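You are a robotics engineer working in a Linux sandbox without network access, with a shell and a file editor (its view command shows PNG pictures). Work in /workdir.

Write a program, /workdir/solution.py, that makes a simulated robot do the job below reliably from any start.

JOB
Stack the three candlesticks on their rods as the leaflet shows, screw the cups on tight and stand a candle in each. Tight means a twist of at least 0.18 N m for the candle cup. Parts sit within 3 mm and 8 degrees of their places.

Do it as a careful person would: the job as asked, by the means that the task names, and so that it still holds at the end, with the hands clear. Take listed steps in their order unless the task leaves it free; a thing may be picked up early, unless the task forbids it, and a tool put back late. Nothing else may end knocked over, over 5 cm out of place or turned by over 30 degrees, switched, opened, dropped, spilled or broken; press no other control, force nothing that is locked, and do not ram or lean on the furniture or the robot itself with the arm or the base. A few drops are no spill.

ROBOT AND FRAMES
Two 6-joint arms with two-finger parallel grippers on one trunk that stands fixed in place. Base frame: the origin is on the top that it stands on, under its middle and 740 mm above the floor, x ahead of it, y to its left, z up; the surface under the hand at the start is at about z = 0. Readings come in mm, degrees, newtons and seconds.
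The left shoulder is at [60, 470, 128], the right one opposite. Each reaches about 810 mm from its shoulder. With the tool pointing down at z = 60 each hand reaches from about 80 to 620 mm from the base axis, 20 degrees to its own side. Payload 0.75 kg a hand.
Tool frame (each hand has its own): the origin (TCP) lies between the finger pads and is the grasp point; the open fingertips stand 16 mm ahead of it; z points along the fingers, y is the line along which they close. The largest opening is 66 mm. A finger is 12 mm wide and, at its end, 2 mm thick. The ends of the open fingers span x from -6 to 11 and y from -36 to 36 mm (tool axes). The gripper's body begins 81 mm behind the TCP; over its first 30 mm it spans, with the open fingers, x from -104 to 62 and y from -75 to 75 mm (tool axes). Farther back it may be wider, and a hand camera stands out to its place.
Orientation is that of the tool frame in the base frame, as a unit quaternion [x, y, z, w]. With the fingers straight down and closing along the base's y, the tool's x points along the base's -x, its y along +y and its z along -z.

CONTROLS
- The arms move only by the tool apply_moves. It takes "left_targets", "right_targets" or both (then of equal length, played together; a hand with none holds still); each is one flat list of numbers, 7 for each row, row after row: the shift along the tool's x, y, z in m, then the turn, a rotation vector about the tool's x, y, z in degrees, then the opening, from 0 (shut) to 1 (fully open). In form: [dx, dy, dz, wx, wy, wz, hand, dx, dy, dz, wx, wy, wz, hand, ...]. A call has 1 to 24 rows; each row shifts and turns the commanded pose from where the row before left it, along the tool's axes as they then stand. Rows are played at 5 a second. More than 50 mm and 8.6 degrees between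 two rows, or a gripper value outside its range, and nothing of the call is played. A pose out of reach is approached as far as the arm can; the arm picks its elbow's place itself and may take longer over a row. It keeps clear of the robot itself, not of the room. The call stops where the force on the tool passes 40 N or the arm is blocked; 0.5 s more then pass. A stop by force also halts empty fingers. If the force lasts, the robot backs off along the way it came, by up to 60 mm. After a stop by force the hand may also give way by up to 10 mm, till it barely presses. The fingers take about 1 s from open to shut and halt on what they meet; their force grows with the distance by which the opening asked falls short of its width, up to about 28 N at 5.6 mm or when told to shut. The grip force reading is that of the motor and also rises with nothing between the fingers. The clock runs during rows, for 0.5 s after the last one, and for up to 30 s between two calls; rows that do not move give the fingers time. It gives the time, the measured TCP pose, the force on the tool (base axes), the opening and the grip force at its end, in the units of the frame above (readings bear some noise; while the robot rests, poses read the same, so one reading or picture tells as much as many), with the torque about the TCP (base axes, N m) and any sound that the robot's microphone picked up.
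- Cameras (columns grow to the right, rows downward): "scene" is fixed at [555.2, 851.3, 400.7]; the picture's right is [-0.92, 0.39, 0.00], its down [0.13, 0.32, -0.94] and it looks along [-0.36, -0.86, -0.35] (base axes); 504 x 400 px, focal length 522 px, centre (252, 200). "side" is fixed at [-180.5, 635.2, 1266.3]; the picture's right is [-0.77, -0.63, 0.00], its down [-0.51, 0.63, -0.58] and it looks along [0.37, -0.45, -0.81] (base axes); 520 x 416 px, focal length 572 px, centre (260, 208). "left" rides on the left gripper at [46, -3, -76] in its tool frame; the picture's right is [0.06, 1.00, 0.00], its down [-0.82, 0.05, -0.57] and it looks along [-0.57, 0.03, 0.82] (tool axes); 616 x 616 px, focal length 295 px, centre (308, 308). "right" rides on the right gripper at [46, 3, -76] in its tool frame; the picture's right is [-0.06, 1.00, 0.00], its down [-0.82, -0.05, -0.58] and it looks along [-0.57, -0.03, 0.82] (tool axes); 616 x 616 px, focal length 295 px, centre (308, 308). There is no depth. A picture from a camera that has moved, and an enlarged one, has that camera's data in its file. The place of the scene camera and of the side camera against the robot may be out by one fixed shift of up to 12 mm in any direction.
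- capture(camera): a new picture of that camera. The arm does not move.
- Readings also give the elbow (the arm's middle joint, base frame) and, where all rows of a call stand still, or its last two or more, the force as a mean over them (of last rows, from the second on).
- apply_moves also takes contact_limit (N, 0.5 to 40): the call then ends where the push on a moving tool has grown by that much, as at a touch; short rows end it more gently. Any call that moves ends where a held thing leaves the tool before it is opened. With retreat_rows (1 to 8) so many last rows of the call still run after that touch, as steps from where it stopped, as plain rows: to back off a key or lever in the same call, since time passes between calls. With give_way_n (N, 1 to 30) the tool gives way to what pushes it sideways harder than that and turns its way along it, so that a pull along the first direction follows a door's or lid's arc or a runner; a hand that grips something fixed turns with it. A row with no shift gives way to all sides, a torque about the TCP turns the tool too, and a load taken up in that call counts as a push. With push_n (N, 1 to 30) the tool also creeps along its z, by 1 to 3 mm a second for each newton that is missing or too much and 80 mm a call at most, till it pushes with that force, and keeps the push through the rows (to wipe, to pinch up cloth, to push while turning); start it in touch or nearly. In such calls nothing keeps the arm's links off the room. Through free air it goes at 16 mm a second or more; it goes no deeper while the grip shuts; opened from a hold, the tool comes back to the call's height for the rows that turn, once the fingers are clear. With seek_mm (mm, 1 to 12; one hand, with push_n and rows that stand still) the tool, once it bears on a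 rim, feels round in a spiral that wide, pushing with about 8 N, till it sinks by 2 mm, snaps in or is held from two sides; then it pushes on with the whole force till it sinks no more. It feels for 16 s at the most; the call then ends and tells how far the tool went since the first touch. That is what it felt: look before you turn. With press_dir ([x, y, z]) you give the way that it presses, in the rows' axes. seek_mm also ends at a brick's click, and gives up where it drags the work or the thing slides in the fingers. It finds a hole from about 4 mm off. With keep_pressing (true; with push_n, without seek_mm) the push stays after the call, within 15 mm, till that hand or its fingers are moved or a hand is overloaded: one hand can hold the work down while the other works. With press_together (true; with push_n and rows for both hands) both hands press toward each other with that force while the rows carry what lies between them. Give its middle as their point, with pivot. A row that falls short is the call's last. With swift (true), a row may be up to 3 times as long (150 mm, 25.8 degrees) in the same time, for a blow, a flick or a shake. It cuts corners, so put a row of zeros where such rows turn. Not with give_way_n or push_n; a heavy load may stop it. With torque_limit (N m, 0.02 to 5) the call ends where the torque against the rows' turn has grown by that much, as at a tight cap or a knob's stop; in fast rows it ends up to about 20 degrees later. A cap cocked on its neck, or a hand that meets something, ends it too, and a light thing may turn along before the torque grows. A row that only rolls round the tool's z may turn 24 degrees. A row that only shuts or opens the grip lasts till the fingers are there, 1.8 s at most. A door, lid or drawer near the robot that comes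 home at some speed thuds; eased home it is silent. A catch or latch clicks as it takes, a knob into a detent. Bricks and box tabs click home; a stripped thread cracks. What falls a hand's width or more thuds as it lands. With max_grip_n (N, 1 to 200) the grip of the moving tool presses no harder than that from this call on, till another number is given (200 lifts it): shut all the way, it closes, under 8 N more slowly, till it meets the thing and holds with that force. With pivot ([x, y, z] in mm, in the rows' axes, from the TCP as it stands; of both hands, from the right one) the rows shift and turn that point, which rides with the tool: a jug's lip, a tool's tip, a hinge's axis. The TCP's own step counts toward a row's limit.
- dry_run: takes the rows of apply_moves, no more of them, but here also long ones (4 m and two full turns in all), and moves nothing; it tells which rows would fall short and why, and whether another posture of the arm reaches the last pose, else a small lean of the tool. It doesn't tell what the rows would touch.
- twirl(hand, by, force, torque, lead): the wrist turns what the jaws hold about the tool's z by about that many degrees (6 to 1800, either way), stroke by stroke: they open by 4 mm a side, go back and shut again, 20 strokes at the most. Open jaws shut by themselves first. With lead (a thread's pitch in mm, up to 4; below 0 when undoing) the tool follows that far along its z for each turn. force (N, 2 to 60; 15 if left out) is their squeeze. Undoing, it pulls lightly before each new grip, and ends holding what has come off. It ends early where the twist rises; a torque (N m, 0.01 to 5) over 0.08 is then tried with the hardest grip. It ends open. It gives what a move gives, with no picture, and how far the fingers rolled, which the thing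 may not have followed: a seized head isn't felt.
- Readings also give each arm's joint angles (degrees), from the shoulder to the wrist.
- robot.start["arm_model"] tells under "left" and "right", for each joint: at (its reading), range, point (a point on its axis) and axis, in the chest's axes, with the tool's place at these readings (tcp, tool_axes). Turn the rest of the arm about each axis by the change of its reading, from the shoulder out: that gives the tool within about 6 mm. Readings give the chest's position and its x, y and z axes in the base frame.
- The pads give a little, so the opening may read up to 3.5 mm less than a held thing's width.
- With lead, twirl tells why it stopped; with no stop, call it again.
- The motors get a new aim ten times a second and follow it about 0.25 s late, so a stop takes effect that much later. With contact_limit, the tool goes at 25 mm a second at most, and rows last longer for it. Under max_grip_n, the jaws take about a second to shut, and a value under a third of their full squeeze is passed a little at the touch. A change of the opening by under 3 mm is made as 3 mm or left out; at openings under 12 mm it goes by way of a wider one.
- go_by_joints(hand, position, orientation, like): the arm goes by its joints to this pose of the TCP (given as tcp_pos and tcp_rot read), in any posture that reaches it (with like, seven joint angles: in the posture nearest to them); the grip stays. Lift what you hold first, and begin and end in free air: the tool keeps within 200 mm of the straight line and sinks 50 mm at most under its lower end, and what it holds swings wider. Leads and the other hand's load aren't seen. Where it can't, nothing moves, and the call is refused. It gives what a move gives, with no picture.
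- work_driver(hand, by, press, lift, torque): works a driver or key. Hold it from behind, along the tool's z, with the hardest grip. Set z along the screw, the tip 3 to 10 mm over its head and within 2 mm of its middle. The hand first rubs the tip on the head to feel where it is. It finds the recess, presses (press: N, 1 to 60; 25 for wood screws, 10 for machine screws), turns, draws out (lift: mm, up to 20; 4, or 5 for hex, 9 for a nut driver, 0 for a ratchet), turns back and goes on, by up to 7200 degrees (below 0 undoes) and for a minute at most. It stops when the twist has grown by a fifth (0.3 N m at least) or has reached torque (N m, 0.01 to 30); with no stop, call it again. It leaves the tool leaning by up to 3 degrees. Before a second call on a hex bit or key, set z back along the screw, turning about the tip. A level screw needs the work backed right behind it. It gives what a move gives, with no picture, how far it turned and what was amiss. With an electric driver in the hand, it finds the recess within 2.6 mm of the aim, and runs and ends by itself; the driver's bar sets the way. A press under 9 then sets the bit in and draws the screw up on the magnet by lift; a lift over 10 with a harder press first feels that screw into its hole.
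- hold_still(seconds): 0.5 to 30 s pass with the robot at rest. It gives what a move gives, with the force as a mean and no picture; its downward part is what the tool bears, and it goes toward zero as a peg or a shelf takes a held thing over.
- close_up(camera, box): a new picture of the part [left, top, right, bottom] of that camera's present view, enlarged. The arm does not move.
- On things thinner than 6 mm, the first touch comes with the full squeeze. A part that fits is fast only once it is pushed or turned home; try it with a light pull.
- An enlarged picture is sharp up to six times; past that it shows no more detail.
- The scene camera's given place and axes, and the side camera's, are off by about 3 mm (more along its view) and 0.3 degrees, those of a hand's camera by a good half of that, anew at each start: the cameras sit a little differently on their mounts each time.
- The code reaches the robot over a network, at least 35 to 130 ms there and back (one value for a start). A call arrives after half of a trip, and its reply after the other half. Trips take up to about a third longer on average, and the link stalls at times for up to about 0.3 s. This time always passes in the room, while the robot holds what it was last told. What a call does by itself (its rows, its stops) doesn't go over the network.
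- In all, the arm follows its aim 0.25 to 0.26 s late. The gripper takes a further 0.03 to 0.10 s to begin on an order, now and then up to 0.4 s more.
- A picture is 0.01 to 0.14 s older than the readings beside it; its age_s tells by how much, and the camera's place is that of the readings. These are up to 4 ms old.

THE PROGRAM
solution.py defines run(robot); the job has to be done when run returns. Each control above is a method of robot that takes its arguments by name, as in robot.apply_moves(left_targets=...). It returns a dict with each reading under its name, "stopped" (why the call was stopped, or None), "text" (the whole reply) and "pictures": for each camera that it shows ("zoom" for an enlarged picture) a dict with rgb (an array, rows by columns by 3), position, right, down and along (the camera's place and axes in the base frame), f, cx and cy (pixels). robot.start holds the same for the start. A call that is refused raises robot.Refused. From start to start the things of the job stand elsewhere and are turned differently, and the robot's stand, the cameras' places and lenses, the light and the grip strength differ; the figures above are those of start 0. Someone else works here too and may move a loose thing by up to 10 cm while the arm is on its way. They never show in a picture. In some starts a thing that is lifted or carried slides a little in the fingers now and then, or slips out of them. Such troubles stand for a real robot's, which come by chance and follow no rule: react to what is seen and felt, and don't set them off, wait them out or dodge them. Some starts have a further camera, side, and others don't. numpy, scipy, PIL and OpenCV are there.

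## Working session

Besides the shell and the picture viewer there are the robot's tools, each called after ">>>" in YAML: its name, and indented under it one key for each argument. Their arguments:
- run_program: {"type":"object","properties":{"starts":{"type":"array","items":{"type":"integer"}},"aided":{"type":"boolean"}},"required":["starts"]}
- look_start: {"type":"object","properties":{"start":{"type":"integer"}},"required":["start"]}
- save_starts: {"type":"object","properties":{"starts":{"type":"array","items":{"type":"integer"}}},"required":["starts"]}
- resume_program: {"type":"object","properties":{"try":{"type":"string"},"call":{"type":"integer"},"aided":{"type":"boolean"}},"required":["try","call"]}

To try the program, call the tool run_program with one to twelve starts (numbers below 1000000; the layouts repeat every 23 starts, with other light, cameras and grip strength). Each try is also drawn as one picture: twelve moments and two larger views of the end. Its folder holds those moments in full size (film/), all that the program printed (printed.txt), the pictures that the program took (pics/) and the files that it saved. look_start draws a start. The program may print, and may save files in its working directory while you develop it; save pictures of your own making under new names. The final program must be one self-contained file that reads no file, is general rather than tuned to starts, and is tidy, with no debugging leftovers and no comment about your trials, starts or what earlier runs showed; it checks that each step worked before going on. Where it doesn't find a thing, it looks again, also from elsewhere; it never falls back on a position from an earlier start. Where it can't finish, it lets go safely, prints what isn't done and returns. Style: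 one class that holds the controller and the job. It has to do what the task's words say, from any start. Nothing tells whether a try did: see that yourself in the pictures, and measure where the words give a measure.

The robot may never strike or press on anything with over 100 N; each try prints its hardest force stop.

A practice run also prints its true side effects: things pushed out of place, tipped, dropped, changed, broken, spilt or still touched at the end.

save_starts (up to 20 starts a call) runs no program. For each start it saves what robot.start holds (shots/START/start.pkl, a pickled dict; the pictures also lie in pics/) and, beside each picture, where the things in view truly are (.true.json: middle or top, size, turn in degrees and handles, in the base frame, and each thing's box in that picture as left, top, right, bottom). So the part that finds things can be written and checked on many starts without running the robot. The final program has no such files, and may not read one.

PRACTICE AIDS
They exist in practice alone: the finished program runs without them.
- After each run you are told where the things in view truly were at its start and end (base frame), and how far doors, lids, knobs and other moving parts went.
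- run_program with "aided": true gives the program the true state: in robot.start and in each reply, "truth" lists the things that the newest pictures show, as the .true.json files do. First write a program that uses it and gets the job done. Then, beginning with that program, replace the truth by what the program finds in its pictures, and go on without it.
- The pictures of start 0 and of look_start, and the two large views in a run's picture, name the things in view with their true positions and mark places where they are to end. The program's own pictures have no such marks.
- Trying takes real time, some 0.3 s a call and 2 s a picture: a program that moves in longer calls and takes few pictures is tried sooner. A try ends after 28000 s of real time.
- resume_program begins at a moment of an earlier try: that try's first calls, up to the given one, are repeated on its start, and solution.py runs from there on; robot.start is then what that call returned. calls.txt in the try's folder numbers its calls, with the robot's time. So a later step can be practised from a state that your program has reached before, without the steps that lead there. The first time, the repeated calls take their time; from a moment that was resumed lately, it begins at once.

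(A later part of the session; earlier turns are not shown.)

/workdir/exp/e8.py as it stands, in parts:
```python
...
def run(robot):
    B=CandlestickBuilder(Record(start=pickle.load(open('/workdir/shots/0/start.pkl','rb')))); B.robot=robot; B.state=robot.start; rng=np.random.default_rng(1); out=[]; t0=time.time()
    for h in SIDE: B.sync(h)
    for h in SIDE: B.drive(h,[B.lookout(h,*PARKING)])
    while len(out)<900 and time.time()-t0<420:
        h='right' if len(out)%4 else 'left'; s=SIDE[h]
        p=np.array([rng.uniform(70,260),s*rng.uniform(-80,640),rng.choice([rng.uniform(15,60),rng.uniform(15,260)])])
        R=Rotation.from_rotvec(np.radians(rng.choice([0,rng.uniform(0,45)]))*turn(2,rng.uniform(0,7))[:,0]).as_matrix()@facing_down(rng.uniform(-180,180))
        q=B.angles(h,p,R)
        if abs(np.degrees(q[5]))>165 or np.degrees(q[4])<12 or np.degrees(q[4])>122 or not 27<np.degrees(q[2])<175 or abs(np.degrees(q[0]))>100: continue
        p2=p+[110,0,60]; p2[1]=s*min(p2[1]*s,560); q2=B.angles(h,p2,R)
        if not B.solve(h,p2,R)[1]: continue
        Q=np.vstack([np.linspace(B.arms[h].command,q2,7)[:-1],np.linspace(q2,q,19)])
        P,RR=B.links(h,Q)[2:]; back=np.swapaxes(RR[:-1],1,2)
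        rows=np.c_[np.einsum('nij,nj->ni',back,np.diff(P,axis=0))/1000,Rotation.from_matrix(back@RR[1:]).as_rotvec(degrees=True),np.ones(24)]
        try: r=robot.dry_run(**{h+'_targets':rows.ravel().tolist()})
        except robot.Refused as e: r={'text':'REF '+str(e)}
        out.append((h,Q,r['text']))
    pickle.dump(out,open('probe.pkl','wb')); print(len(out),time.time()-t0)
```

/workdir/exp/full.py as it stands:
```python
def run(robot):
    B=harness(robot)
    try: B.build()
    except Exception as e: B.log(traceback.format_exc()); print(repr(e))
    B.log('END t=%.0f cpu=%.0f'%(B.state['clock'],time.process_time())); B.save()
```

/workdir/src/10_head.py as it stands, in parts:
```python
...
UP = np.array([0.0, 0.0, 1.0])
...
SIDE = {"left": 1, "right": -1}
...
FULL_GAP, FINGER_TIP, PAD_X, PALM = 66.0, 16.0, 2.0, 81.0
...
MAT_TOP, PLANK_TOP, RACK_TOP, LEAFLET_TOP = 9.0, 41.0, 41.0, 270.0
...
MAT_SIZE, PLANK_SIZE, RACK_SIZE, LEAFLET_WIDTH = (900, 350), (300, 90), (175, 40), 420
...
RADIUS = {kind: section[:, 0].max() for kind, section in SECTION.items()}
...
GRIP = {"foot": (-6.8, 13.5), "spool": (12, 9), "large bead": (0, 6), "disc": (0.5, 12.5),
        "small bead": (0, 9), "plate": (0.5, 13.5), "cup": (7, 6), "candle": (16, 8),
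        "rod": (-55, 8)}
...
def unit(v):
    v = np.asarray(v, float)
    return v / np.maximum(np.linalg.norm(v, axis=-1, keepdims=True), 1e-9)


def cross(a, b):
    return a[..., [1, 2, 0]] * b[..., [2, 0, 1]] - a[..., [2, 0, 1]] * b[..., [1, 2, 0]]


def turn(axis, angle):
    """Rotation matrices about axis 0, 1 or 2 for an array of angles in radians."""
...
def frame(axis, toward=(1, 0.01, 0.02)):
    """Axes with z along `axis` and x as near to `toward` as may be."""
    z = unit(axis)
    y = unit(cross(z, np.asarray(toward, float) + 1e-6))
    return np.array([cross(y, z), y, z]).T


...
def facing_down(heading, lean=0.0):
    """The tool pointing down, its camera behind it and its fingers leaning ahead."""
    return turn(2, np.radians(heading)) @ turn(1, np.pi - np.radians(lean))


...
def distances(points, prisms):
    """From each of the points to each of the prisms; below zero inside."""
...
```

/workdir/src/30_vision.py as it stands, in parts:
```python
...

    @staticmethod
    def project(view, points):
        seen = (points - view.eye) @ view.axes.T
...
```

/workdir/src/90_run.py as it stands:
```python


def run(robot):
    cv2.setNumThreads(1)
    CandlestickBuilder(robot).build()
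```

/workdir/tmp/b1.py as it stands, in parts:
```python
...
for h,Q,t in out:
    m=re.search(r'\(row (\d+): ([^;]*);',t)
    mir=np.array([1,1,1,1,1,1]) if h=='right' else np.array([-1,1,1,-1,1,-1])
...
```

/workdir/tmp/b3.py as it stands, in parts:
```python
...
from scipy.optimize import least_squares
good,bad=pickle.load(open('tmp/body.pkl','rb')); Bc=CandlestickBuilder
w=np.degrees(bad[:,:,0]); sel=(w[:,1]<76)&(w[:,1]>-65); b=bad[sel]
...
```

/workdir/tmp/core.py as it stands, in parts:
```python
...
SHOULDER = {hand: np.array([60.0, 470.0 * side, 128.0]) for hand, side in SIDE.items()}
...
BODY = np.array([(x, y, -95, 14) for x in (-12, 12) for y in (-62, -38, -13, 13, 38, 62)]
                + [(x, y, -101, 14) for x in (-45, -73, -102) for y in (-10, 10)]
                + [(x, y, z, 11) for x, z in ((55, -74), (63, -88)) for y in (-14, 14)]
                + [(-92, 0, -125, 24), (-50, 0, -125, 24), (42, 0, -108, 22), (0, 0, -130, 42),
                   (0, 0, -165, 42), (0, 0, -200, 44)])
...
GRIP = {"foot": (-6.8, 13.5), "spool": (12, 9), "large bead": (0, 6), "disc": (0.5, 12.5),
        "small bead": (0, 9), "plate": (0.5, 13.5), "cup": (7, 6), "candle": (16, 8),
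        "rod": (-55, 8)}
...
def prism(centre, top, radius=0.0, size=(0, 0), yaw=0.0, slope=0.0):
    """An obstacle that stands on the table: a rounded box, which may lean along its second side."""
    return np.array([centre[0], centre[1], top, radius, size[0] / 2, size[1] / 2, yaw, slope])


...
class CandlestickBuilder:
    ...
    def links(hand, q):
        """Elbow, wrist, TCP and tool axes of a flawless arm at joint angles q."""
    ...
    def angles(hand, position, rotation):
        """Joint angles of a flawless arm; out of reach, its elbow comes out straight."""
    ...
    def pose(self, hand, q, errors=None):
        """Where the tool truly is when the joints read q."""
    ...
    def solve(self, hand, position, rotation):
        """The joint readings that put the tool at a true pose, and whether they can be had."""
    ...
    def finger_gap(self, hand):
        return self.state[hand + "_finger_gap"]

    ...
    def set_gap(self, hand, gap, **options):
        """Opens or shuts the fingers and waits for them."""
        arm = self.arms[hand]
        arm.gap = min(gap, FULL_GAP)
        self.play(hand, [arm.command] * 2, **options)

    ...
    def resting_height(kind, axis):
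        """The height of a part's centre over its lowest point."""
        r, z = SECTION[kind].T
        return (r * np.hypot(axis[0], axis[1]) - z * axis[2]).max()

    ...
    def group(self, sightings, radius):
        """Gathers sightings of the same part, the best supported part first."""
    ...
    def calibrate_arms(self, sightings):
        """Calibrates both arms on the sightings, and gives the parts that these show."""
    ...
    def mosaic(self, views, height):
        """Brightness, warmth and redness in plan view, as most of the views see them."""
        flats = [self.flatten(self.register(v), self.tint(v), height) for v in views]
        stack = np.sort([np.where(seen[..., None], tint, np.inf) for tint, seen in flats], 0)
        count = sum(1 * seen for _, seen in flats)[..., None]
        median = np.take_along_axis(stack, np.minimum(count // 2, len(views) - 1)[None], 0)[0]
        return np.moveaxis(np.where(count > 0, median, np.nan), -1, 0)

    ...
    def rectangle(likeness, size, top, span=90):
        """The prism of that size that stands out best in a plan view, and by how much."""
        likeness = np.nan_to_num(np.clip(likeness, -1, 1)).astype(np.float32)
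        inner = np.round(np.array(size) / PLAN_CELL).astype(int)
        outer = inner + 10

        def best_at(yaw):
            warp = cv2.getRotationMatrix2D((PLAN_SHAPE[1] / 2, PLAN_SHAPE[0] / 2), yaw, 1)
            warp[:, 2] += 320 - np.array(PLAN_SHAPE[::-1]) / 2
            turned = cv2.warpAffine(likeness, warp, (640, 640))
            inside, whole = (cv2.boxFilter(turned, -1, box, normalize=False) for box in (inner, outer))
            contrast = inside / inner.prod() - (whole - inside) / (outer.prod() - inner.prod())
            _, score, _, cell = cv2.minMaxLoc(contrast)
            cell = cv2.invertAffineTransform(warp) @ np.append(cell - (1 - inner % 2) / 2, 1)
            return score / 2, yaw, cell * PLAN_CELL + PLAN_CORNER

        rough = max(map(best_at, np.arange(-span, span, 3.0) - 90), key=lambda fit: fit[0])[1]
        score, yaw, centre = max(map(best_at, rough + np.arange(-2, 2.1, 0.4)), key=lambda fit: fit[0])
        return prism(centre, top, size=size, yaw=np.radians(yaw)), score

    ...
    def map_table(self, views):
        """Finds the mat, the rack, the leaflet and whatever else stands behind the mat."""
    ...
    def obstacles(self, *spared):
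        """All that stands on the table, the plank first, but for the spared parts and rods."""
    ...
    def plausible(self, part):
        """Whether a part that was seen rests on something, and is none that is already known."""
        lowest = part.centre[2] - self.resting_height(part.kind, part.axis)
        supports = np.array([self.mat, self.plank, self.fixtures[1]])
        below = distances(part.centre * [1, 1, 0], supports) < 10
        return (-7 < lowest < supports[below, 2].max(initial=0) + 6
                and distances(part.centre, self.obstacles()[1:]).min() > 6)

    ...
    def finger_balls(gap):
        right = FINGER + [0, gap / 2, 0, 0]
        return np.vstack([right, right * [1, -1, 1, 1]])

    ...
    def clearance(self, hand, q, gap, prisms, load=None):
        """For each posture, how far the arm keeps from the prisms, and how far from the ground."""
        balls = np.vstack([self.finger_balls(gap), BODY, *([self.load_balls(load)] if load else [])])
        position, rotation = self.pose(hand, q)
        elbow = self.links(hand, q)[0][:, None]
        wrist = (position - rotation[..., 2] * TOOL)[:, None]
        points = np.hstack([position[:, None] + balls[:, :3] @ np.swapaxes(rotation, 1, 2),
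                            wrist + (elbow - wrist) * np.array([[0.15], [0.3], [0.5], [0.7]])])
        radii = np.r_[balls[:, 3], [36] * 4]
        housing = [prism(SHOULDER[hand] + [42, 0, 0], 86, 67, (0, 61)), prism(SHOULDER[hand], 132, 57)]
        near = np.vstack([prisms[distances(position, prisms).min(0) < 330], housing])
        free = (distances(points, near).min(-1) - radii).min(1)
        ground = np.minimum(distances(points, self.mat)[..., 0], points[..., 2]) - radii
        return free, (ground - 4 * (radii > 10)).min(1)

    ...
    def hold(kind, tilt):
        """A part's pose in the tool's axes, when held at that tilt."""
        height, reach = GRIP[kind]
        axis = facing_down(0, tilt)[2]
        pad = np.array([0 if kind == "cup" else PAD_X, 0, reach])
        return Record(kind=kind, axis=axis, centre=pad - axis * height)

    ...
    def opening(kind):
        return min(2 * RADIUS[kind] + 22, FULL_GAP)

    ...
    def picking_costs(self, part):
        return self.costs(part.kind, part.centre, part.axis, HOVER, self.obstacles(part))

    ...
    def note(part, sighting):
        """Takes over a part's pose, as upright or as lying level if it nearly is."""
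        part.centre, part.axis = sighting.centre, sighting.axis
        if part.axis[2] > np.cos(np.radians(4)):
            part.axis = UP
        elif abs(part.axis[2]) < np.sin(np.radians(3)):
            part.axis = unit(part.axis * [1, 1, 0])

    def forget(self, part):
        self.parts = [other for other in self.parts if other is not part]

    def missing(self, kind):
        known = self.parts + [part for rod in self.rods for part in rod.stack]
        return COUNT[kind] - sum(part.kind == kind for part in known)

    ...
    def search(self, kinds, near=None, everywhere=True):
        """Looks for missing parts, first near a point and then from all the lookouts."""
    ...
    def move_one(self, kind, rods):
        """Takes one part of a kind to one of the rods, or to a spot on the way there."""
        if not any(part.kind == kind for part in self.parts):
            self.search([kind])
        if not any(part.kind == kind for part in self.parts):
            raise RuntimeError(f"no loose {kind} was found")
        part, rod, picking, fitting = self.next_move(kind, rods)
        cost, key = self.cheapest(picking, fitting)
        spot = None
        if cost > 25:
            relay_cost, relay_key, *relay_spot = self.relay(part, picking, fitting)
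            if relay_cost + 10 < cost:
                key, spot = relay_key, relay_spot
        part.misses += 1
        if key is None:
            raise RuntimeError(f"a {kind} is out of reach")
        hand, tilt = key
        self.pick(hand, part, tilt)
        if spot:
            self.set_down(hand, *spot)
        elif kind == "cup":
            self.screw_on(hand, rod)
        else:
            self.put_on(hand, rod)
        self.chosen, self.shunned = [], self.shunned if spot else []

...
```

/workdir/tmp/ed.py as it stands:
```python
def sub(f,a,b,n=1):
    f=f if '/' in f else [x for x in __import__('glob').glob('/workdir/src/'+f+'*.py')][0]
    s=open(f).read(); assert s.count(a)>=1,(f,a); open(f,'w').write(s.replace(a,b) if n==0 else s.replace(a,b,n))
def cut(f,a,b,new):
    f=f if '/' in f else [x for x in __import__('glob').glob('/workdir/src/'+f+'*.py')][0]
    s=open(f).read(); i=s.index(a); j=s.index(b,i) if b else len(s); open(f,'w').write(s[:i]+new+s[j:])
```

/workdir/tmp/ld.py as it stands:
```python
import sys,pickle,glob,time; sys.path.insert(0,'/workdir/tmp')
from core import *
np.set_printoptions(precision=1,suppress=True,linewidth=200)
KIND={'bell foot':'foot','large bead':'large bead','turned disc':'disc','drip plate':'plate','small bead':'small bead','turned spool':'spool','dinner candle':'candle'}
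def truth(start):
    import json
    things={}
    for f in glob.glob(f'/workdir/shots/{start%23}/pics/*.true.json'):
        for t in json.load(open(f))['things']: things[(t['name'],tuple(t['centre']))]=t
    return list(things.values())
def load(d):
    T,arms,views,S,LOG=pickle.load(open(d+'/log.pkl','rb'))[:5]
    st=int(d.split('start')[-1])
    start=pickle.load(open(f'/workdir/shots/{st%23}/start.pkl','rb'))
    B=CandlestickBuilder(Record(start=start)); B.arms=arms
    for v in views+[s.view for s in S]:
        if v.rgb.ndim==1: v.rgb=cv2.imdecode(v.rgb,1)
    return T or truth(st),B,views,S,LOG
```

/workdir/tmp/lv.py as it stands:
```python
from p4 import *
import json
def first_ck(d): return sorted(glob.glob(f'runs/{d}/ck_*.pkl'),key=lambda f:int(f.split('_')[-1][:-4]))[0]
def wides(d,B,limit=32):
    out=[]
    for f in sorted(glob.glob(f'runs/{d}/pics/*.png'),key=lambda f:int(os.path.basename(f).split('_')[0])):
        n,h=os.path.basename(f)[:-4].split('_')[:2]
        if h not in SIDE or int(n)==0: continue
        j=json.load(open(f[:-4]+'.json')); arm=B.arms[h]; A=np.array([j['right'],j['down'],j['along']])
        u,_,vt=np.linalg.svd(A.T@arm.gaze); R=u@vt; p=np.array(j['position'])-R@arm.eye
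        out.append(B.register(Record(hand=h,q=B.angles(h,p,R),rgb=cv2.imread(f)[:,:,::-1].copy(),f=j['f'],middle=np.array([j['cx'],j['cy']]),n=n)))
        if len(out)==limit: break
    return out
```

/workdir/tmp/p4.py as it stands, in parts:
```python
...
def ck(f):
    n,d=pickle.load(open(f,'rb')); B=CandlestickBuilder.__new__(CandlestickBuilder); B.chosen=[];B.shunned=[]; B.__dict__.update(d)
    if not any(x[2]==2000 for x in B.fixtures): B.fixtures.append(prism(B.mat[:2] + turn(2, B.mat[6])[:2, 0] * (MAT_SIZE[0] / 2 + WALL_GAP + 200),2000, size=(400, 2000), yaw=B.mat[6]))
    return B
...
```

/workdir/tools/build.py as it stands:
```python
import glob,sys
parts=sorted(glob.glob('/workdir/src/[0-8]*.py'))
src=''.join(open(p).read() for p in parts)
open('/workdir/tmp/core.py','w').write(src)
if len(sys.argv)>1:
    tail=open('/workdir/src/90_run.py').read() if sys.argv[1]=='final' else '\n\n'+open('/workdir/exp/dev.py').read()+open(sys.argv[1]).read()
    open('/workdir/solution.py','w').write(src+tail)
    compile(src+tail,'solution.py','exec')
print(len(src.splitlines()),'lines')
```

View /workdir/tmp/m.png

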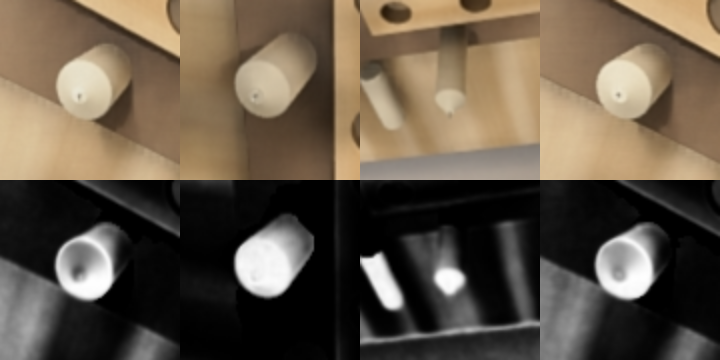

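```bash
cd /workdir; cat > tmp/v2.py <<'E'
from lv import *
ims=[]; D={}
for d in sorted(os.listdir('runs')):
    if not d.startswith('028'): continue
    B=ck(first_ck(d)); V=wides(d,B); V=[v for h in SIDE for v in [v for v in V if v.hand==h][4:16]]
    D[d]=(B.mosaic(V,MAT_TOP/2),B.mat)
for f in sorted(glob.glob('runs/010_*')):
    T,B,views,S,LOG=load(f); G=B.calibrate_arms(S); B.map_table(views); D[f]=(B.mosaic(views,MAT_TOP/2),B.mat)
pickle.dump(D,open('tmp/mos.pkl','wb'))
for d,((b,w,r),m) in D.items():
    print(d,m[:2],np.degrees(m[6]).round(1))
    ims.append(np.hstack([np.uint8(np.clip(np.nan_to_num(x),0,1)*255).T[::-1,::-1][::2,::2] for x in(b*.8+.4,w*2+.5,r*8+.5)]))
cv2.imwrite('tmp/m.png',np.hstack([np.vstack(ims[:5]),np.vstack(ims[5:])]))
E
python3 tmp/v2.py
```

```text
028_start69 [349.6 -59.3] -89.2
028_start73 [355.8 -71. ] -90.4
028_start74 [348.7 -13.5] -90.4
028_start82 [348.7  -6. ] -90.4
028_start84 [351.1 -18.5] -90.4
028_start89 [343.8 -16.2] -90.0
runs/010_start23 [347.1 -61.9] -89.2
runs/010_start28 [348.8 -11.2] -90.0
runs/010_start31 [346.3 -66.2] -90.0
runs/010_start43 [343.8 -13.8] -90.0
```

View /workdir/tmp/m.png

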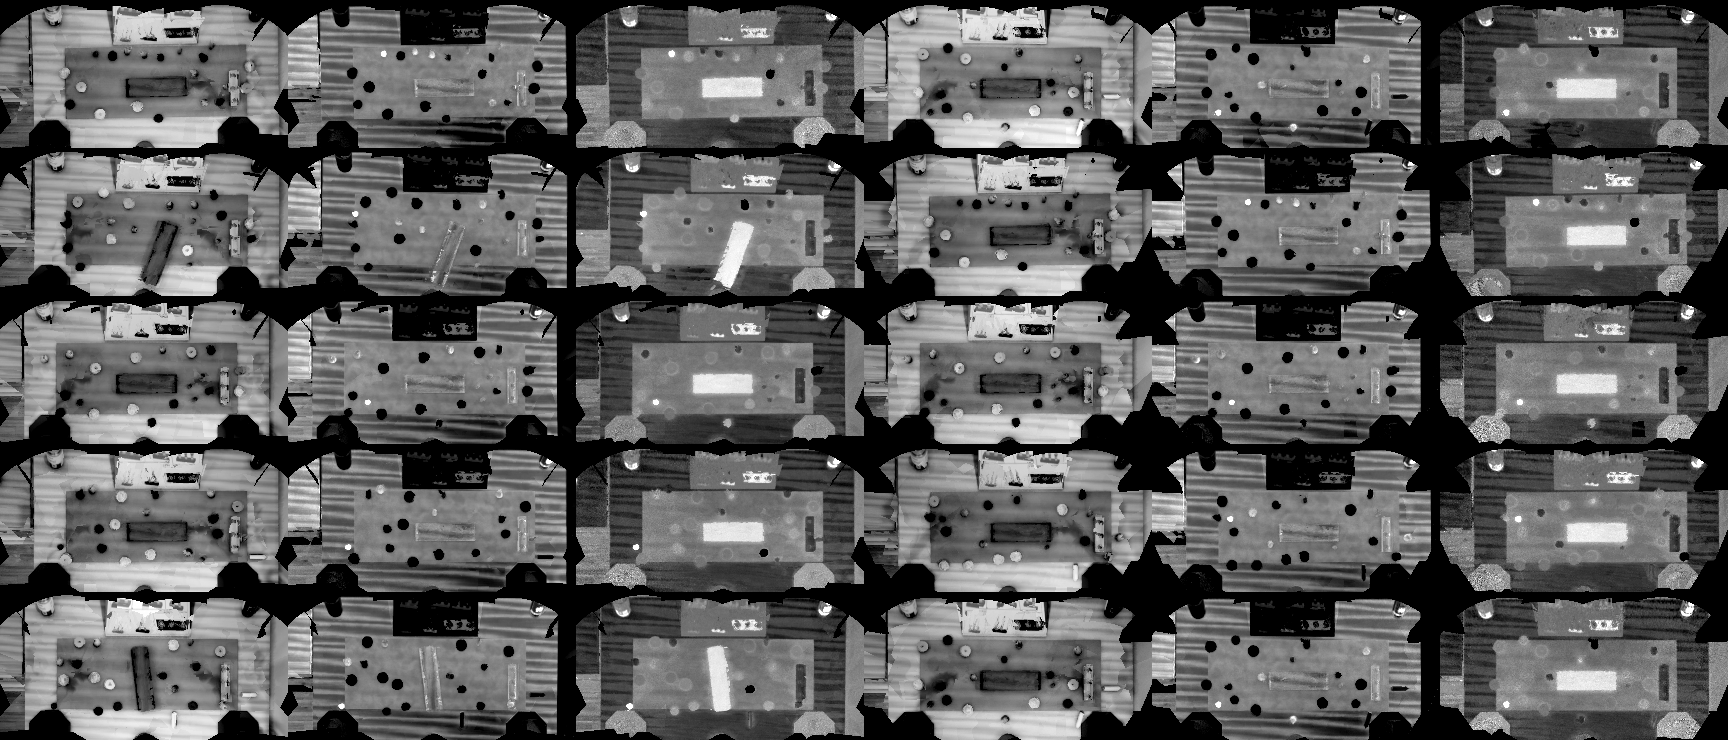

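```bash
cd /workdir; python3 - <<'E'
import sys; sys.path.insert(0,'tmp')
from ed import *
sub('45','''        outer = inner + 10
''','''        boxes = np.array([inner - 10, inner, inner + 10])
        areas = np.diff(boxes.prod(1))
''')
sub('45','''            inside, whole = (cv2.boxFilter(turned, -1, box, normalize=False) for box in (inner, outer))
            contrast = inside / inner.prod() - (whole - inside) / (outer.prod() - inner.prod())
''','''            core, inside, whole = (cv2.boxFilter(turned, -1, box, normalize=False) for box in boxes)
            contrast = (inside - core) / areas[0] - (whole - inside) / areas[1]
''')
sub('45','"""The prism of that size that stands out best in a plan view, and by how much."""','"""The prism of that size whose rim stands out best in a plan view, and by how much."""')
sub('45','''        supports = np.array([self.mat, self.plank, self.fixtures[1]])
        below = distances(part.centre * [1, 1, 0], supports) < 10
        return (-7 < lowest < supports[below, 2].max(initial=0) + 6
''','''        supports = np.array([self.plank, self.fixtures[1]])
        below = distances(part.centre * [1, 1, 0], supports) < 10
        return (-7 < lowest < supports[below, 2].max(initial=MAT_TOP) + 7
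''')
sub('55','''        known = self.parts + [part for rod in self.rods for part in rod.stack]
''','''        """How many parts of a kind are unaccounted for; one that keeps failing may be a false one."""
        known = [part for part in self.parts if part.misses < 2]
        known += [part for rod in self.rods for part in rod.stack]
''')
sub('70','''        if not any(part.kind == kind for part in self.parts):
            self.search([kind])
''','''        if not any(part.kind == kind and part.misses not in (2, 5) for part in self.parts):
            self.search([kind])
''')
E
python3 tools/build.py exp/full.py
cat > tmp/v2.py <<'E'
from lv import *
def go(d,B,V):
    old=B.fixtures[:2]; op=B.plank; B.map_table(V); 
    _, warm, red = B.mosaic(V, PLANK_TOP); pl,sc=B.rectangle(np.minimum((red - 0.028) / 0.015, (warm + 0.15) / 0.03), PLANK_SIZE, PLANK_TOP)
    print(d,'mat',B.mat[:2],np.degrees(B.mat[6]).round(1),'leaf',B.fixtures[0][:2],np.degrees(B.fixtures[0][6]).round(1),old[0][:2],'rack',B.fixtures[1][:2],old[-1][:2],'plank',pl[:2],round(sc,2),op[:2])
for d in sorted(os.listdir('runs')):
    if not d.startswith('028'): continue
    B=ck(first_ck(d)); V=wides(d,B); V=[v for h in SIDE for v in [v for v in V if v.hand==h][4:16]]; go(d,B,V)
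E
python3 tmp/v2.py; python3 tmp/p4.py 028_start{73,74} > tmp/a.txt 2>&1 & python3 tmp/p4.py 028_start{84,89} > tmp/b.txt 2>&1; wait; cat tmp/a.txt tmp/b.txt | cut -c1-190
```

```text
1816 lines
028_start69 mat [349.6 -59.3] -89.2 leaf [689.5 -54.6] -89.2 [687.4 -52.5] rack [ 314.6 -437.3] [ 316.5 -436.9] plank [317.5 -60.3] 0.84 [319.2 -60.6]
028_start73 mat [353.3 -68.5] -90.4 leaf [690.3 -67.9] -90.8 [690.3 -70.4] rack [ 303.  -439.3] [ 304.3 -440.8] plank [235.  -77.5] 0.8 [233.7 -77.3]
028_start74 mat [348.8 -11.2] -90.0 leaf [686.3 -13.7] -90.0 [688.8 -13.7] rack [ 311.3 -388.7] [ 311.3 -388.7] plank [316.3 -13.8] 0.9 [317.1 -14. ]
028_start82 mat [346.3 -63.8] -90.0 leaf [686.3 -63.7] -90.0 [686.3 -63.7] rack [ 304.5 -439.6] [ 309.5 -439.7] plank [316.3 -63.8] 0.88 [317.4 -64.7]
028_start84 mat [348.8 -18.8] -90.0 leaf [688.8 -16.2] -90.0 [688.8 -16.2] rack [ 311.3 -391.2] [ 311.3 -391.2] plank [322.5   5.3] 0.71 [322.3   4.9]
028_start89 mat [343.8 -13.8] -90.0 leaf [691.3  16.3] -90.0 [691.5  17. ] rack [ 306.3 -388.7] [ 306.3 -388.7] plank [313.8 -11.2] 0.89 [313.7 -12.6]
028_start73 -90.40000000000002 [ 349.9 -911. ]
  drag 43.95251417135153 [140.4 -42.9 130. ] [47.6 27.5  0. ] 0.0 [47.6 27.5 39.2  8.9 28.9 -9.6]
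4
028_start74 -90.40000000000002 [ 342.8 -853.4]
  drag 12.262378734135382 [317.1 -14.  185. ] [ -7.5 -13.    0. ] 0.0 [ -7.5 -13.   -7.5 -13.   -7.5 -13. ]
    cup [129. -40.  16.] ax[-1.  -0.2 -0. ] -> [309.  73. 130.]: 1000.0 None relay 27.6 ('right', 115) [440. -50.  26.] [0. 1. 0.]
    cup [440. -50.  26.] ax[0. 1. 0.] -> [309.  73. 130.]: 1000.0 None relay 7.9 ('left', -40) [450.   90.   25.5] [0. 0. 1.]
8
028_start84 -90.40000000000002 [ 345.3 -858.5]
  drag 58.894364916656514 [422.5  16.7 130. ] [-22.5  39.    0. ] 0.0 [-22.5  39.  -17.9  21.3 -14.    3.4]
    small bead [190. 448.  10.] ax[0. 0. 1.] -> [304.  26. 185.]: 103.6 ('left', 30) relay 41.1 ('left', -40) [200.  230.   19.5] [0. 0. 1.]
    candle [ 246. -523.   11.] ax[-0. -1.  0.] -> [400.  56. 130.]: 1000.0 None relay 15.0 ('right', -90) [ 270. -140.   20.] [1. 0. 0.]
    candle [ 124. -149.    2.] ax[-1. -0.  0.] -> [304.  26. 185.]: 1000.0 None relay 1000.8 None [230. 190.  49.] [0. 0. 1.]
14
028_start89 -90.0 [ 343.8 -856.2]
  drag 11.92209982064287 [ 313.8 -113.1  130. ] [ -7.5 -13.    0. ] 0.0 [ -1.6 -14.   -4.5 -13.5  -7.5 -13. ]
    candle [ 276. -516.   11.] ax[ 0. -1.  0.] -> [312.  74. 130.]: 1000.0 None relay 14.8 ('right', -90) [ 450. -100.   20.] [0. 1. 0.]
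    candle [ 131. -363.   10.] ax[ 1.  -0.3  0. ] -> [309. -26. 185.]: 1000.0 None relay 1000.8 None [ 220. -250.   49.] [0. 0. 1.]
12
```

```bash
cd /workdir; python3 - <<'E'
import sys; sys.path.insert(0,'tmp')
from ed import *
sub('50','return min(2 * RADIUS[kind] + 22, FULL_GAP)','return min(2 * RADIUS[kind] + (22 if kind == "cup" else 14), FULL_GAP)')
sub('10','"candle": (16, 8)','"candle": (20, 8)')
cut('55','    @staticmethod\n    def note','    def forget','''    def note(self, part, sighting):
        """Takes over a part's pose, as upright or as lying level if it nearly is."""
        part.centre, part.axis = sighting.centre.copy(), sighting.axis
        if part.axis[2] > np.cos(np.radians(4)):
            part.axis = UP
        elif abs(part.axis[2]) < np.sin(np.radians(3)):
            part.axis = unit(part.axis * [1, 1, 0])
        part.centre[2] = max(part.centre[2], self.resting_height(part.kind, part.axis) - 2)

''')
E
python3 tools/build.py exp/full.py; cat > tmp/v3.py <<'E'
from lv import *
for d,c,a in(('028_start89',[124,-360,11],[.956,-.292,0]),('028_start84',[118,-150,11],[-1,0,0]),('028_start84',[186,449,10.5],[0,0,1]),('028_start82',[197,-567,11],[0,-1,0])):
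    B=ck(first_ck(d)); p=min(B.parts,key=lambda p:np.linalg.norm(p.centre-c)); p.centre=np.array(c,float); p.axis=unit(a)
    print(d,p.kind,{k:round(float(v)) for k,v in B.picking_costs(p).items()})
    if d[-2:]=='89':
      for t in(40,50,60,75,90):
        load=B.hold(p.kind,t); rot=frame(p.axis) @ turn(2, np.radians(np.arange(0, 360, 7.5))) @ frame(load.axis).T; pos=p.centre-rot@load.centre
        q,ok=B.solve('right',pos,rot); k=np.nonzero(ok&(rot[:,2,2]<-.3))[0]; fr,gr=B.clearance('right',q[k],36,B.obstacles(p)); print(t,fr,gr)
E
python3 tmp/v3.py
```

```text
1816 lines
028_start89 candle {}
40 [-33.8 -33.8 -33.5 -33.  -32.3 -31.2 -30.  -28.6 -27.  -25.3 -25.1 -25.7 -26.1 -26.2 -32.8 -34.5] [-35.6 -29.9 -29.8 -29.5 -29.  -28.2 -27.3 -26.1 -26.4 -27.5 -28.4 -29.1 -29.6 -29.8 -29.8 -29.6]
50 [-31.8 -31.7 -31.4 -30.8 -29.8 -28.6 -27.1 -25.4 -23.5 -21.4 -20.2 -23.9 -26.9 -29.2 -30.8 -34.  -45.3 -52.6] [-39.2 -27.2 -17.4 -12.3  -7.5  -5.7  -3.7  -1.5   0.1  -0.2  -2.1  -4.2  -6.2  -8.6 -13.6 -18.7 -23.6 -33.2]
60 [-29.5 -14.6 -17.  -18.  -13.6  -9.8  -6.6  -8.8 -15.2 -21.  -26.1 -30.5 -34.1 -36.8 -38.8 -40.1 -45.4 -57.4] [-33.1 -19.7 -11.9  -8.8  -7.3  -5.6  -3.6  -1.3   1.1   0.3  -2.1  -4.3  -6.2  -7.9  -9.2 -13.8 -17.1 -28.4]
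75 [-24.5 -16.5  -7.1  -2.1  -3.1  -4.   -4.7  -7.  -14.3 -21.2 -27.6 -33.4 -38.4 -42.7 -46.  -58.5 -63.4] [-39.2 -24.4 -10.9  -9.4  -8.2  -6.6  -4.8  -2.7  -0.4   2.    0.4  -1.9  -4.1  -6.   -7.7 -10.8 -25. ]
90 [-12.1 -11.8  -2.5  -2.8  -3.9  -4.6  -5.1 -10.3 -17.5 -24.3 -30.6 -36.3] [-34.4 -18.8  -9.7  -8.6  -7.2  -5.5  -3.6  -1.4   0.9   3.4   1.1  -1.3]
028_start84 candle {('right', 115): 4, ('right', -115): 9}
028_start84 small bead {('left', -40): 102}
028_start82 candle {('right', 115): 90, ('right', -115): 28}
```

```bash
cd /workdir; cat > tmp/v3.py <<'E'
from lv import *
import core
def why(B,hand,q,gap,prisms):
    balls=np.vstack([B.finger_balls(gap),BODY]); p,R=B.pose(hand,q); P=p+balls[:,:3]@R.T
    pr=np.vstack([prisms,prism(SHOULDER[hand] + [42, 0, 0], 86, 67, (0, 61)), prism(SHOULDER[hand], 132, 57)])
    D=distances(P,pr)-balls[:,3:]; i,j=np.unravel_index(D.argmin(),D.shape); return '%.1f ball %s prism %s | base %.1f keep %.1f'%(D[i,j],balls[i],pr[j,:4],D[:,:-2].min(),D[:,-2:].min())
core.GRIP['candle']=(20,12)
for d,c,a,h,ts in(('028_start89',[124,-360,11],[.956,-.292,0],'right',(50,60,75,90)),('028_start84',[186,449,10.5],[0,0,1],'left',(0,20,40,60,-15,-40))):
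    B=ck(first_ck(d)); p=min(B.parts,key=lambda p:np.linalg.norm(p.centre-c)); p.centre=np.array(c,float); p.axis=unit(a); B.parts=[x for x in B.parts if x.kind in('candle','cup') or x is p]
    print(d,p.kind,{k:round(float(v)) for k,v in B.picking_costs(p).items()})
    for t in ts:
        load=B.hold(p.kind,t); rot=frame(p.axis) @ turn(2, np.radians(np.arange(0, 360, 7.5))) @ frame(load.axis).T; pos=p.centre-rot@load.centre
        q,ok=B.solve(h,pos,rot); k=np.nonzero(ok&(rot[:,2,2]<-.3))[0]; g=B.opening(p.kind); fr,gr=B.clearance(h,q[k],g,B.obstacles(p)); i=np.argmin(40*np.exp(-fr/6)+3*np.exp(-gr)); print(t,round(gr[i],1),rot[k[i],:,2],why(B,h,q[k[i]],g,B.obstacles(p)))
E
python3 tmp/v3.py
```

```text
028_start89 candle {('right', 60): 78, ('right', 75): 81, ('right', 90): 81, ('right', -75): 84, ('right', -90): 80}
50 0.9 [-0.6  0.3 -0.7] -18.9 ball [ 18. -29. -42.  11.] prism [ 102. -470.   86.   67.] | base -17.8 keep -18.9
60 -0.3 [-0.6 -0.1 -0.8] -3.3 ball [-102.   10. -101.   14.] prism [ 306.3 -388.7   41.     0. ] | base -3.3 keep -3.2
75 -1.3 [-0.4 -0.3 -0.9] -3.0 ball [  7.2 -19.5  14.    1.5] prism [ 102. -470.   86.   67.] | base 7.9 keep -3.0
90 0.1 [-0.1 -0.4 -0.9] -3.6 ball [  7.2 -19.5  14.    1.5] prism [ 102. -470.   86.   67.] | base 7.4 keep -3.6
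028_start84 small bead {('left', -40): 41}
0 -5.0 [ 0. -0. -1.] -10.3 ball [ 18. -32. -42.  11.] prism [102. 470.  86.  67.] | base -0.1 keep -10.3
20 2.5 [-0.3  0.2 -0.9] -12.2 ball [-18.  32. -42.  11.] prism [102. 470.  86.  67.] | base 2.9 keep -12.2
40 1.8 [-0.3  0.5 -0.8] -8.7 ball [-18.  32. -42.  11.] prism [102. 470.  86.  67.] | base 0.2 keep -8.7Traceback (most recent call last):
  File "/workdir/tmp/v3.py", line 13, in <module>
    q,ok=B.solve(h,pos,rot); k=np.nonzero(ok&(rot[:,2,2]<-.3))[0]; g=B.opening(p.kind); fr,gr=B.clearance(h,q[k],g,B.obstacles(p)); i=np.argmin(40*np.exp(-fr/6)+3*np.exp(-gr)); print(t,round(gr[i],1),rot[k[i],:,2],why(B,h,q[k[i]],g,B.obstacles(p)))
                                                                                              ~~~~~~~~~~~^^^^^^^^^^^^^^^^^^^^^^^^^
  File "/workdir/tmp/core.py", line 1006, in clearance
    near = np.vstack([prisms[distances(position, prisms).min(0) < 330], housing])
                             ~~~~~~~~~~~~~~~~~~~~~~~~~~~~~~~^^^
    return umr_minimum(a, axis, None, out, keepdims, initial, where)
ValueError: zero-size array to reduction operation minimum which has no identity
```

```bash
cd /workdir; python3 - <<'E'
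s=open('exp/e8.py').read()
a=s.index("        p=np.array([rng"); b=s.index("        P,RR=")
s=s[:a]+'''        r_,az=rng.uniform(100,150),np.radians(rng.uniform(-40,70)); out_=np.array([np.cos(az),-s*np.sin(az),0]); p=SHOULDER[h]*[1,1,0]+out_*r_+[0,0,rng.uniform(12,40)]
        R=Rotation.from_rotvec(np.radians(rng.uniform(0,50))*turn(2,rng.normal()*.8)@cross(UP,out_)).as_matrix()@facing_down(rng.uniform(-180,180))
        q=B.angles(h,p,R); q2=B.angles(h,p+out_*72,R); gap=rng.choice([36,66])
        if not B.solve(h,p,R)[1] or not B.solve(h,p+out_*72,R)[1] or abs(q2[5]-q[5])>1: continue
        Q=np.vstack([np.linspace(B.arms[h].command,q2,7)[:-1],np.linspace(q2,q,19)])
'''+s[b:]
s=s.replace("np.ones(24)]","np.full(24,gap/66)]").replace("out.append((h,Q,r['text']))","out.append((h,Q,r['text'],gap))").replace("        try: r=","        if B.finger_gap(h)//10!=gap//10 and len(out)%50: continue\n        if B.finger_gap(h)//10!=gap//10: B.set_gap(h,gap)\n        try: r=").replace("h='right' if len(out)%4 else 'left'","h='right'")
open('exp/e9.py','w').write(s)
E
python3 tools/build.py exp/e9.py
```

```text
1816 lines
```

>>> resume_program:
  try: "028_start69"
  call: 1

```text
start 69: the program ran to its end; ended at 90 s after 915 calls; force stops 0; side effects: none; picture: runs/031_start69/film.png
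truly, at the start (base frame, mm): candlestick plank middle [315.0, -65.0, 97.0], turned -90.0 degrees; bell foot middle [413.0, -530.0, 18.0], turned -44.0 degrees; large bead middle [238.0, -302.0, 25.0], turned 130.0 degrees; turned disc middle [165.0, -74.0, 13.0], turned 90.0 degrees; drip plate middle [304.0, -509.0, 14.0], turned 77.0 degrees; dinner candle middle [309.0, -407.0, 52.0], turned 34.0 degrees; bell foot middle [395.0, 390.0, 20.0], turned -93.0 degrees; turned spool middle [377.0, -256.0, 26.0], turned -154.0 degrees; large bead middle [476.0, -10.0, 25.0], turned 37.0 degrees; turned disc middle [473.0, 149.0, 15.0], turned -55.0 degrees; small bead middle [483.0, 232.0, 20.0], turned 134.0 degrees; drip plate middle [326.0, 306.0, 14.0], turned 39.0 degrees; dinner candle middle [508.0, -341.0, 52.0], turned -71.0 degrees; bell foot middle [226.0, 31.0, 21.0], turned -3.0 degrees; large bead middle [493.0, 74.0, 25.0], turned -100.0 degrees; turned disc middle [243.0, 363.0, 15.0], turned 11.0 degrees
truly, at the end (base frame, mm): candlestick plank middle [315.0, -65.0, 97.0], turned -90.0 degrees; bell foot middle [413.0, -530.0, 18.0], turned -44.0 degrees; large bead middle [238.0, -302.0, 25.0], turned 130.0 degrees; turned disc middle [165.0, -74.0, 13.0], turned 90.0 degrees; drip plate middle [304.0, -509.0, 14.0], turned 77.0 degrees; dinner candle middle [309.0, -407.0, 52.0], turned 34.0 degrees; bell foot middle [395.0, 390.0, 20.0], turned -93.0 degrees; turned spool middle [377.0, -256.0, 26.0], turned -154.0 degrees; large bead middle [476.0, -10.0, 25.0], turned 37.0 degrees; turned disc middle [473.0, 149.0, 15.0], turned -55.0 degrees; small bead middle [483.0, 232.0, 20.0], turned 134.0 degrees; drip plate middle [326.0,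 306.0, 14.0], turned 39.0 degrees; dinner candle middle [508.0, -341.0, 52.0], turned -71.0 degrees; bell foot middle [226.0, 31.0, 21.0], turned -3.0 degrees; large bead middle [493.0, 74.0, 25.0], turned -100.0 degrees; turned disc middle [243.0, 363.0, 15.0], turned 11.0 degrees
900 321.85796093940735
```

```bash
cd /workdir; cat > tmp/b4.py <<'E'
from ld import *
import re
from scipy.optimize import least_squares
Bc=CandlestickBuilder
out=pickle.load(open('runs/031_start69/probe.pkl','rb')); good=[];bad=[]
for h,Q,t,gap in out:
    m=re.search(r'\(row (\d+): ([^;]*);',t)
    if not m: good.append(np.r_[Q[-1],gap]); continue
    k=int(m.group(1))
    if 'body' in m.group(2) and k>6: bad.append(np.r_[Q[k],gap]); good.append(np.r_[Q[k-1],gap])
g0,b0=pickle.load(open('tmp/body.pkl','rb')); w=np.degrees(b0[:,:,0]); b0=b0[(w[:,1]<76)&(w[:,1]>-65)]
good+=[np.r_[q,66] for q in b0[:,0]]; bad+=[np.r_[q,66] for q in b0[:,1]]
good,bad=np.array(good),np.array(bad); print(len(good),len(bad),(bad[:,6]==36).sum())
def pts(Q,fixed=None):
    e,wr,p,R=Bc.links('right',Q[:,:6]); balls=np.array([np.vstack([Bc.finger_balls(fixed or g),BODY]) for g in Q[:,6]])
    return p[:,None]+balls[...,:3]@np.swapaxes(R,1,2)-[60,-470,0],balls[0,:,3]
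def prs(x): return np.array([prism((x[0],0),x[1],x[2],(0,abs(x[3]))),prism((x[4],0),x[5],x[6],(0,abs(x[7]))),prism((0,0),x[8],x[9])])
for fixed in(None,66):
  G,Bd=pts(good,fixed),pts(bad,fixed)
  f=lambda x,F:((distances(F[0],prs(x)).min(-1)-F[1]).min(1)-x[10]).astype(float)
  res=lambda x:np.r_[np.minimum(f(x,G),0),np.maximum(f(x,Bd),0)]
  for x0 in([42,86,67,60,0,22,100,1,132,57,0],[0,60,95,1,0,22,100,1,132,57,0],[42,86,47,60,0,22,80,1,132,37,20]):
    x0=np.array(x0,float)
    if x0[0]==42 and x0[10]==0: print('old',np.percentile(f(x0,Bd),[0,5,50,95,100]),np.percentile(f(x0,G),[0,5,25,50]))
    r=least_squares(res,x0,x_scale=10,loss='soft_l1',f_scale=3,jac=lambda x:np.array([(res(x+d)-res(x-d))/2 for d in np.eye(len(x))]).T,max_nfev=30)
    print(fixed,round(r.cost),r.x,'bad',np.percentile(f(r.x,Bd),[0,5,50,95,100]),'good',np.percentile(f(r.x,G),[0,5,25,50]))
E
time python3 tmp/b4.py
```

```text
1073 924 365
old [-16.7 -10.1  -3.3   1.6  28.1] [-15.2  -6.3  -1.6   1.1]
None 1779 [ 41.6 101.4  84.2  57.1  -3.3  55.8  81.3 -81.2 144.3  65.8 -18. ] bad [-15.   -8.1  -1.5   3.4  33.6] good [-13.   -4.2   0.2   2.8]
None 1772 [ 41.7 103.5  86.2  57.4  -0.   74.4  61.3 127.4 146.4  67.7 -20.2] bad [-15.   -7.9  -1.5   3.4  33.7] good [-13.   -4.2   0.2   2.8]
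None 2200 [ 41.5 132.6 112.4  57.5  26.6 -19.1 108.1 132.   -6.5  64.  -46.4] bad [-14.8  -8.3  -1.7   3.5  59. ] good [-12.8  -4.2   0.1   2.7]
old [-20.1 -15.7  -5.9   1.2  28.1] [-16.1 -12.   -6.7  -1.4]
66 4263 [ 39.9 104.9  84.2  55.8 -63.7  60.7 145.3  -1.7 146.   67.3 -20. ] bad [-15.3 -10.7  -1.1   5.7  33.8] good [-11.3  -6.8  -1.8   3.3]
66 4307 [ 39.1 105.1  85.2  54.8  -9.2  86.3  93.5   0.9 146.1  67.5 -20.1] bad [-15.3 -10.8  -1.1   5.9  33.9] good [-11.4  -6.8  -1.8   3.3]
66 4177 [ 39.1 110.2  90.6  54.8  27.6 209.   25.3   4.7 145.5  74.  -25.5] bad [-15.4 -10.8  -1.1   5.8  13. ] good [-11.4  -6.7  -1.7   3.3]
real	0m40.725s
user	0m46.126s
sys	0m2.574s
```

```bash
cd /workdir; python3 - <<'E'
import sys; sys.path.insert(0,'tmp')
from ed import *
sub('10','"candle": (20, 8)','"candle": (19, 11)')
sub('50','''        housing = [prism(SHOULDER[hand] + [42, 0, 0], 86, 67, (0, 61)), prism(SHOULDER[hand], 132, 57)]
        near = np.vstack([prisms[distances(position, prisms).min(0) < 330], housing])
''','''        keep_out = prism(SHOULDER[hand] + [42, 0, 0], 78, 60, (0, 57))
        near = np.vstack([prisms[distances(position, prisms).min(0) < 330], keep_out])
''')
E
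python3 tools/build.py exp/full.py; python3 tmp/p4.py 028_start{82,74} > tmp/a.txt 2>&1 & python3 tmp/p4.py 028_start{84,89} > tmp/b.txt 2>&1; wait; cat tmp/a.txt tmp/b.txt | cut -c1-190
```

```text
1816 lines
028_start82 -90.40000000000002 [ 342.8 -845.9]
    small bead [244. 416.  14.] ax[-0.8 -0.6  0.1] -> [317. -65. 185.]: 1000.0 None relay 45.3 ('left', -90) [230. 160.  23.] [0.7 0.7 0. ]
    small bead [230. 160.  23.] ax[0.7 0.7 0. ] -> [317. -65. 185.]: 1000.0 None relay 7.3 ('left', -40) [230.  160.   19.5] [0. 0. 1.]
    candle [ 197. -565.   11.] ax[-0. -1.  0.] -> [317.  36. 130.]: 1000.0 None relay 22.0 ('right', -115) [450. -80.  20.] [0. 1. 0.]
    candle [ 540. -216.   17.] ax[ 0.  -1.  -0.1] -> [317. -65. 185.]: 1000.0 None relay 1001.2 None [ 450. -180.   49.] [0. 0. 1.]
16
028_start74 -90.40000000000002 [ 342.8 -853.4]
  drag 12.262378734135382 [317.1 -14.  185. ] [ -7.5 -13.    0. ] 0.0 [ -7.5 -13.   -7.5 -13.   -7.5 -13. ]
    disc [180. 412.  15.] ax[0. 0. 1.] -> [309.  73. 130.]: 21.7 ('left', 0)
    cup [129. -40.  16.] ax[-1.  -0.2 -0. ] -> [309.  73. 130.]: 1000.0 None relay 27.6 ('right', 115) [440. -50.  26.] [0. 1. 0.]
    cup [440. -50.  26.] ax[0. 1. 0.] -> [309.  73. 130.]: 1000.0 None relay 7.9 ('left', -40) [450.   90.   25.5] [0. 0. 1.]
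7
028_start84 -90.40000000000002 [ 345.3 -858.5]
  drag 58.894364916656514 [422.5  16.7 130. ] [-22.5  39.    0. ] 0.0 [-22.5  39.  -17.9  21.3 -14.    3.4]
    small bead [190. 448.  10.] ax[0. 0. 1.] -> [304.  26. 185.]: 29.7 ('left', 30) relay 18.4 ('left', -40) [200.  230.   19.5] [0. 0. 1.]
    candle [ 246. -523.   11.] ax[-0. -1.  0.] -> [400.  56. 130.]: 1000.0 None relay 11.3 ('right', -90) [ 270. -140.   20.] [1. 0. 0.]
    candle [ 124. -149.    2.] ax[-1. -0.  0.] -> [304.  26. 185.]: 1000.0 None relay 1000.7 None [230. 190.  49.] [0. 0. 1.]
13
028_start89 -90.0 [ 343.8 -856.2]
  drag 11.92209982064287 [ 313.8 -113.1  130. ] [ -7.5 -13.    0. ] 0.0 [ -1.6 -14.   -4.5 -13.5  -7.5 -13. ]
    candle [ 276. -516.   11.] ax[ 0. -1.  0.] -> [312.  74. 130.]: 1000.0 None relay 13.5 ('right', -90) [ 450. -100.   20.] [0. 1. 0.]
    candle [ 131. -363.   10.] ax[ 1.  -0.3  0. ] -> [309. -26. 185.]: 77.1 ('right', 60) relay 40.6 ('right', 75) [ 440. -140.   20.] [ 0.7 -0.7  0. ]
12
```

```bash
cd /workdir; tail -3 solution.py
```

```text
    try: B.build()
    except Exception as e: B.log(traceback.format_exc()); print(repr(e))
    B.log('END t=%.0f cpu=%.0f'%(B.state['clock'],time.process_time())); B.save()
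```

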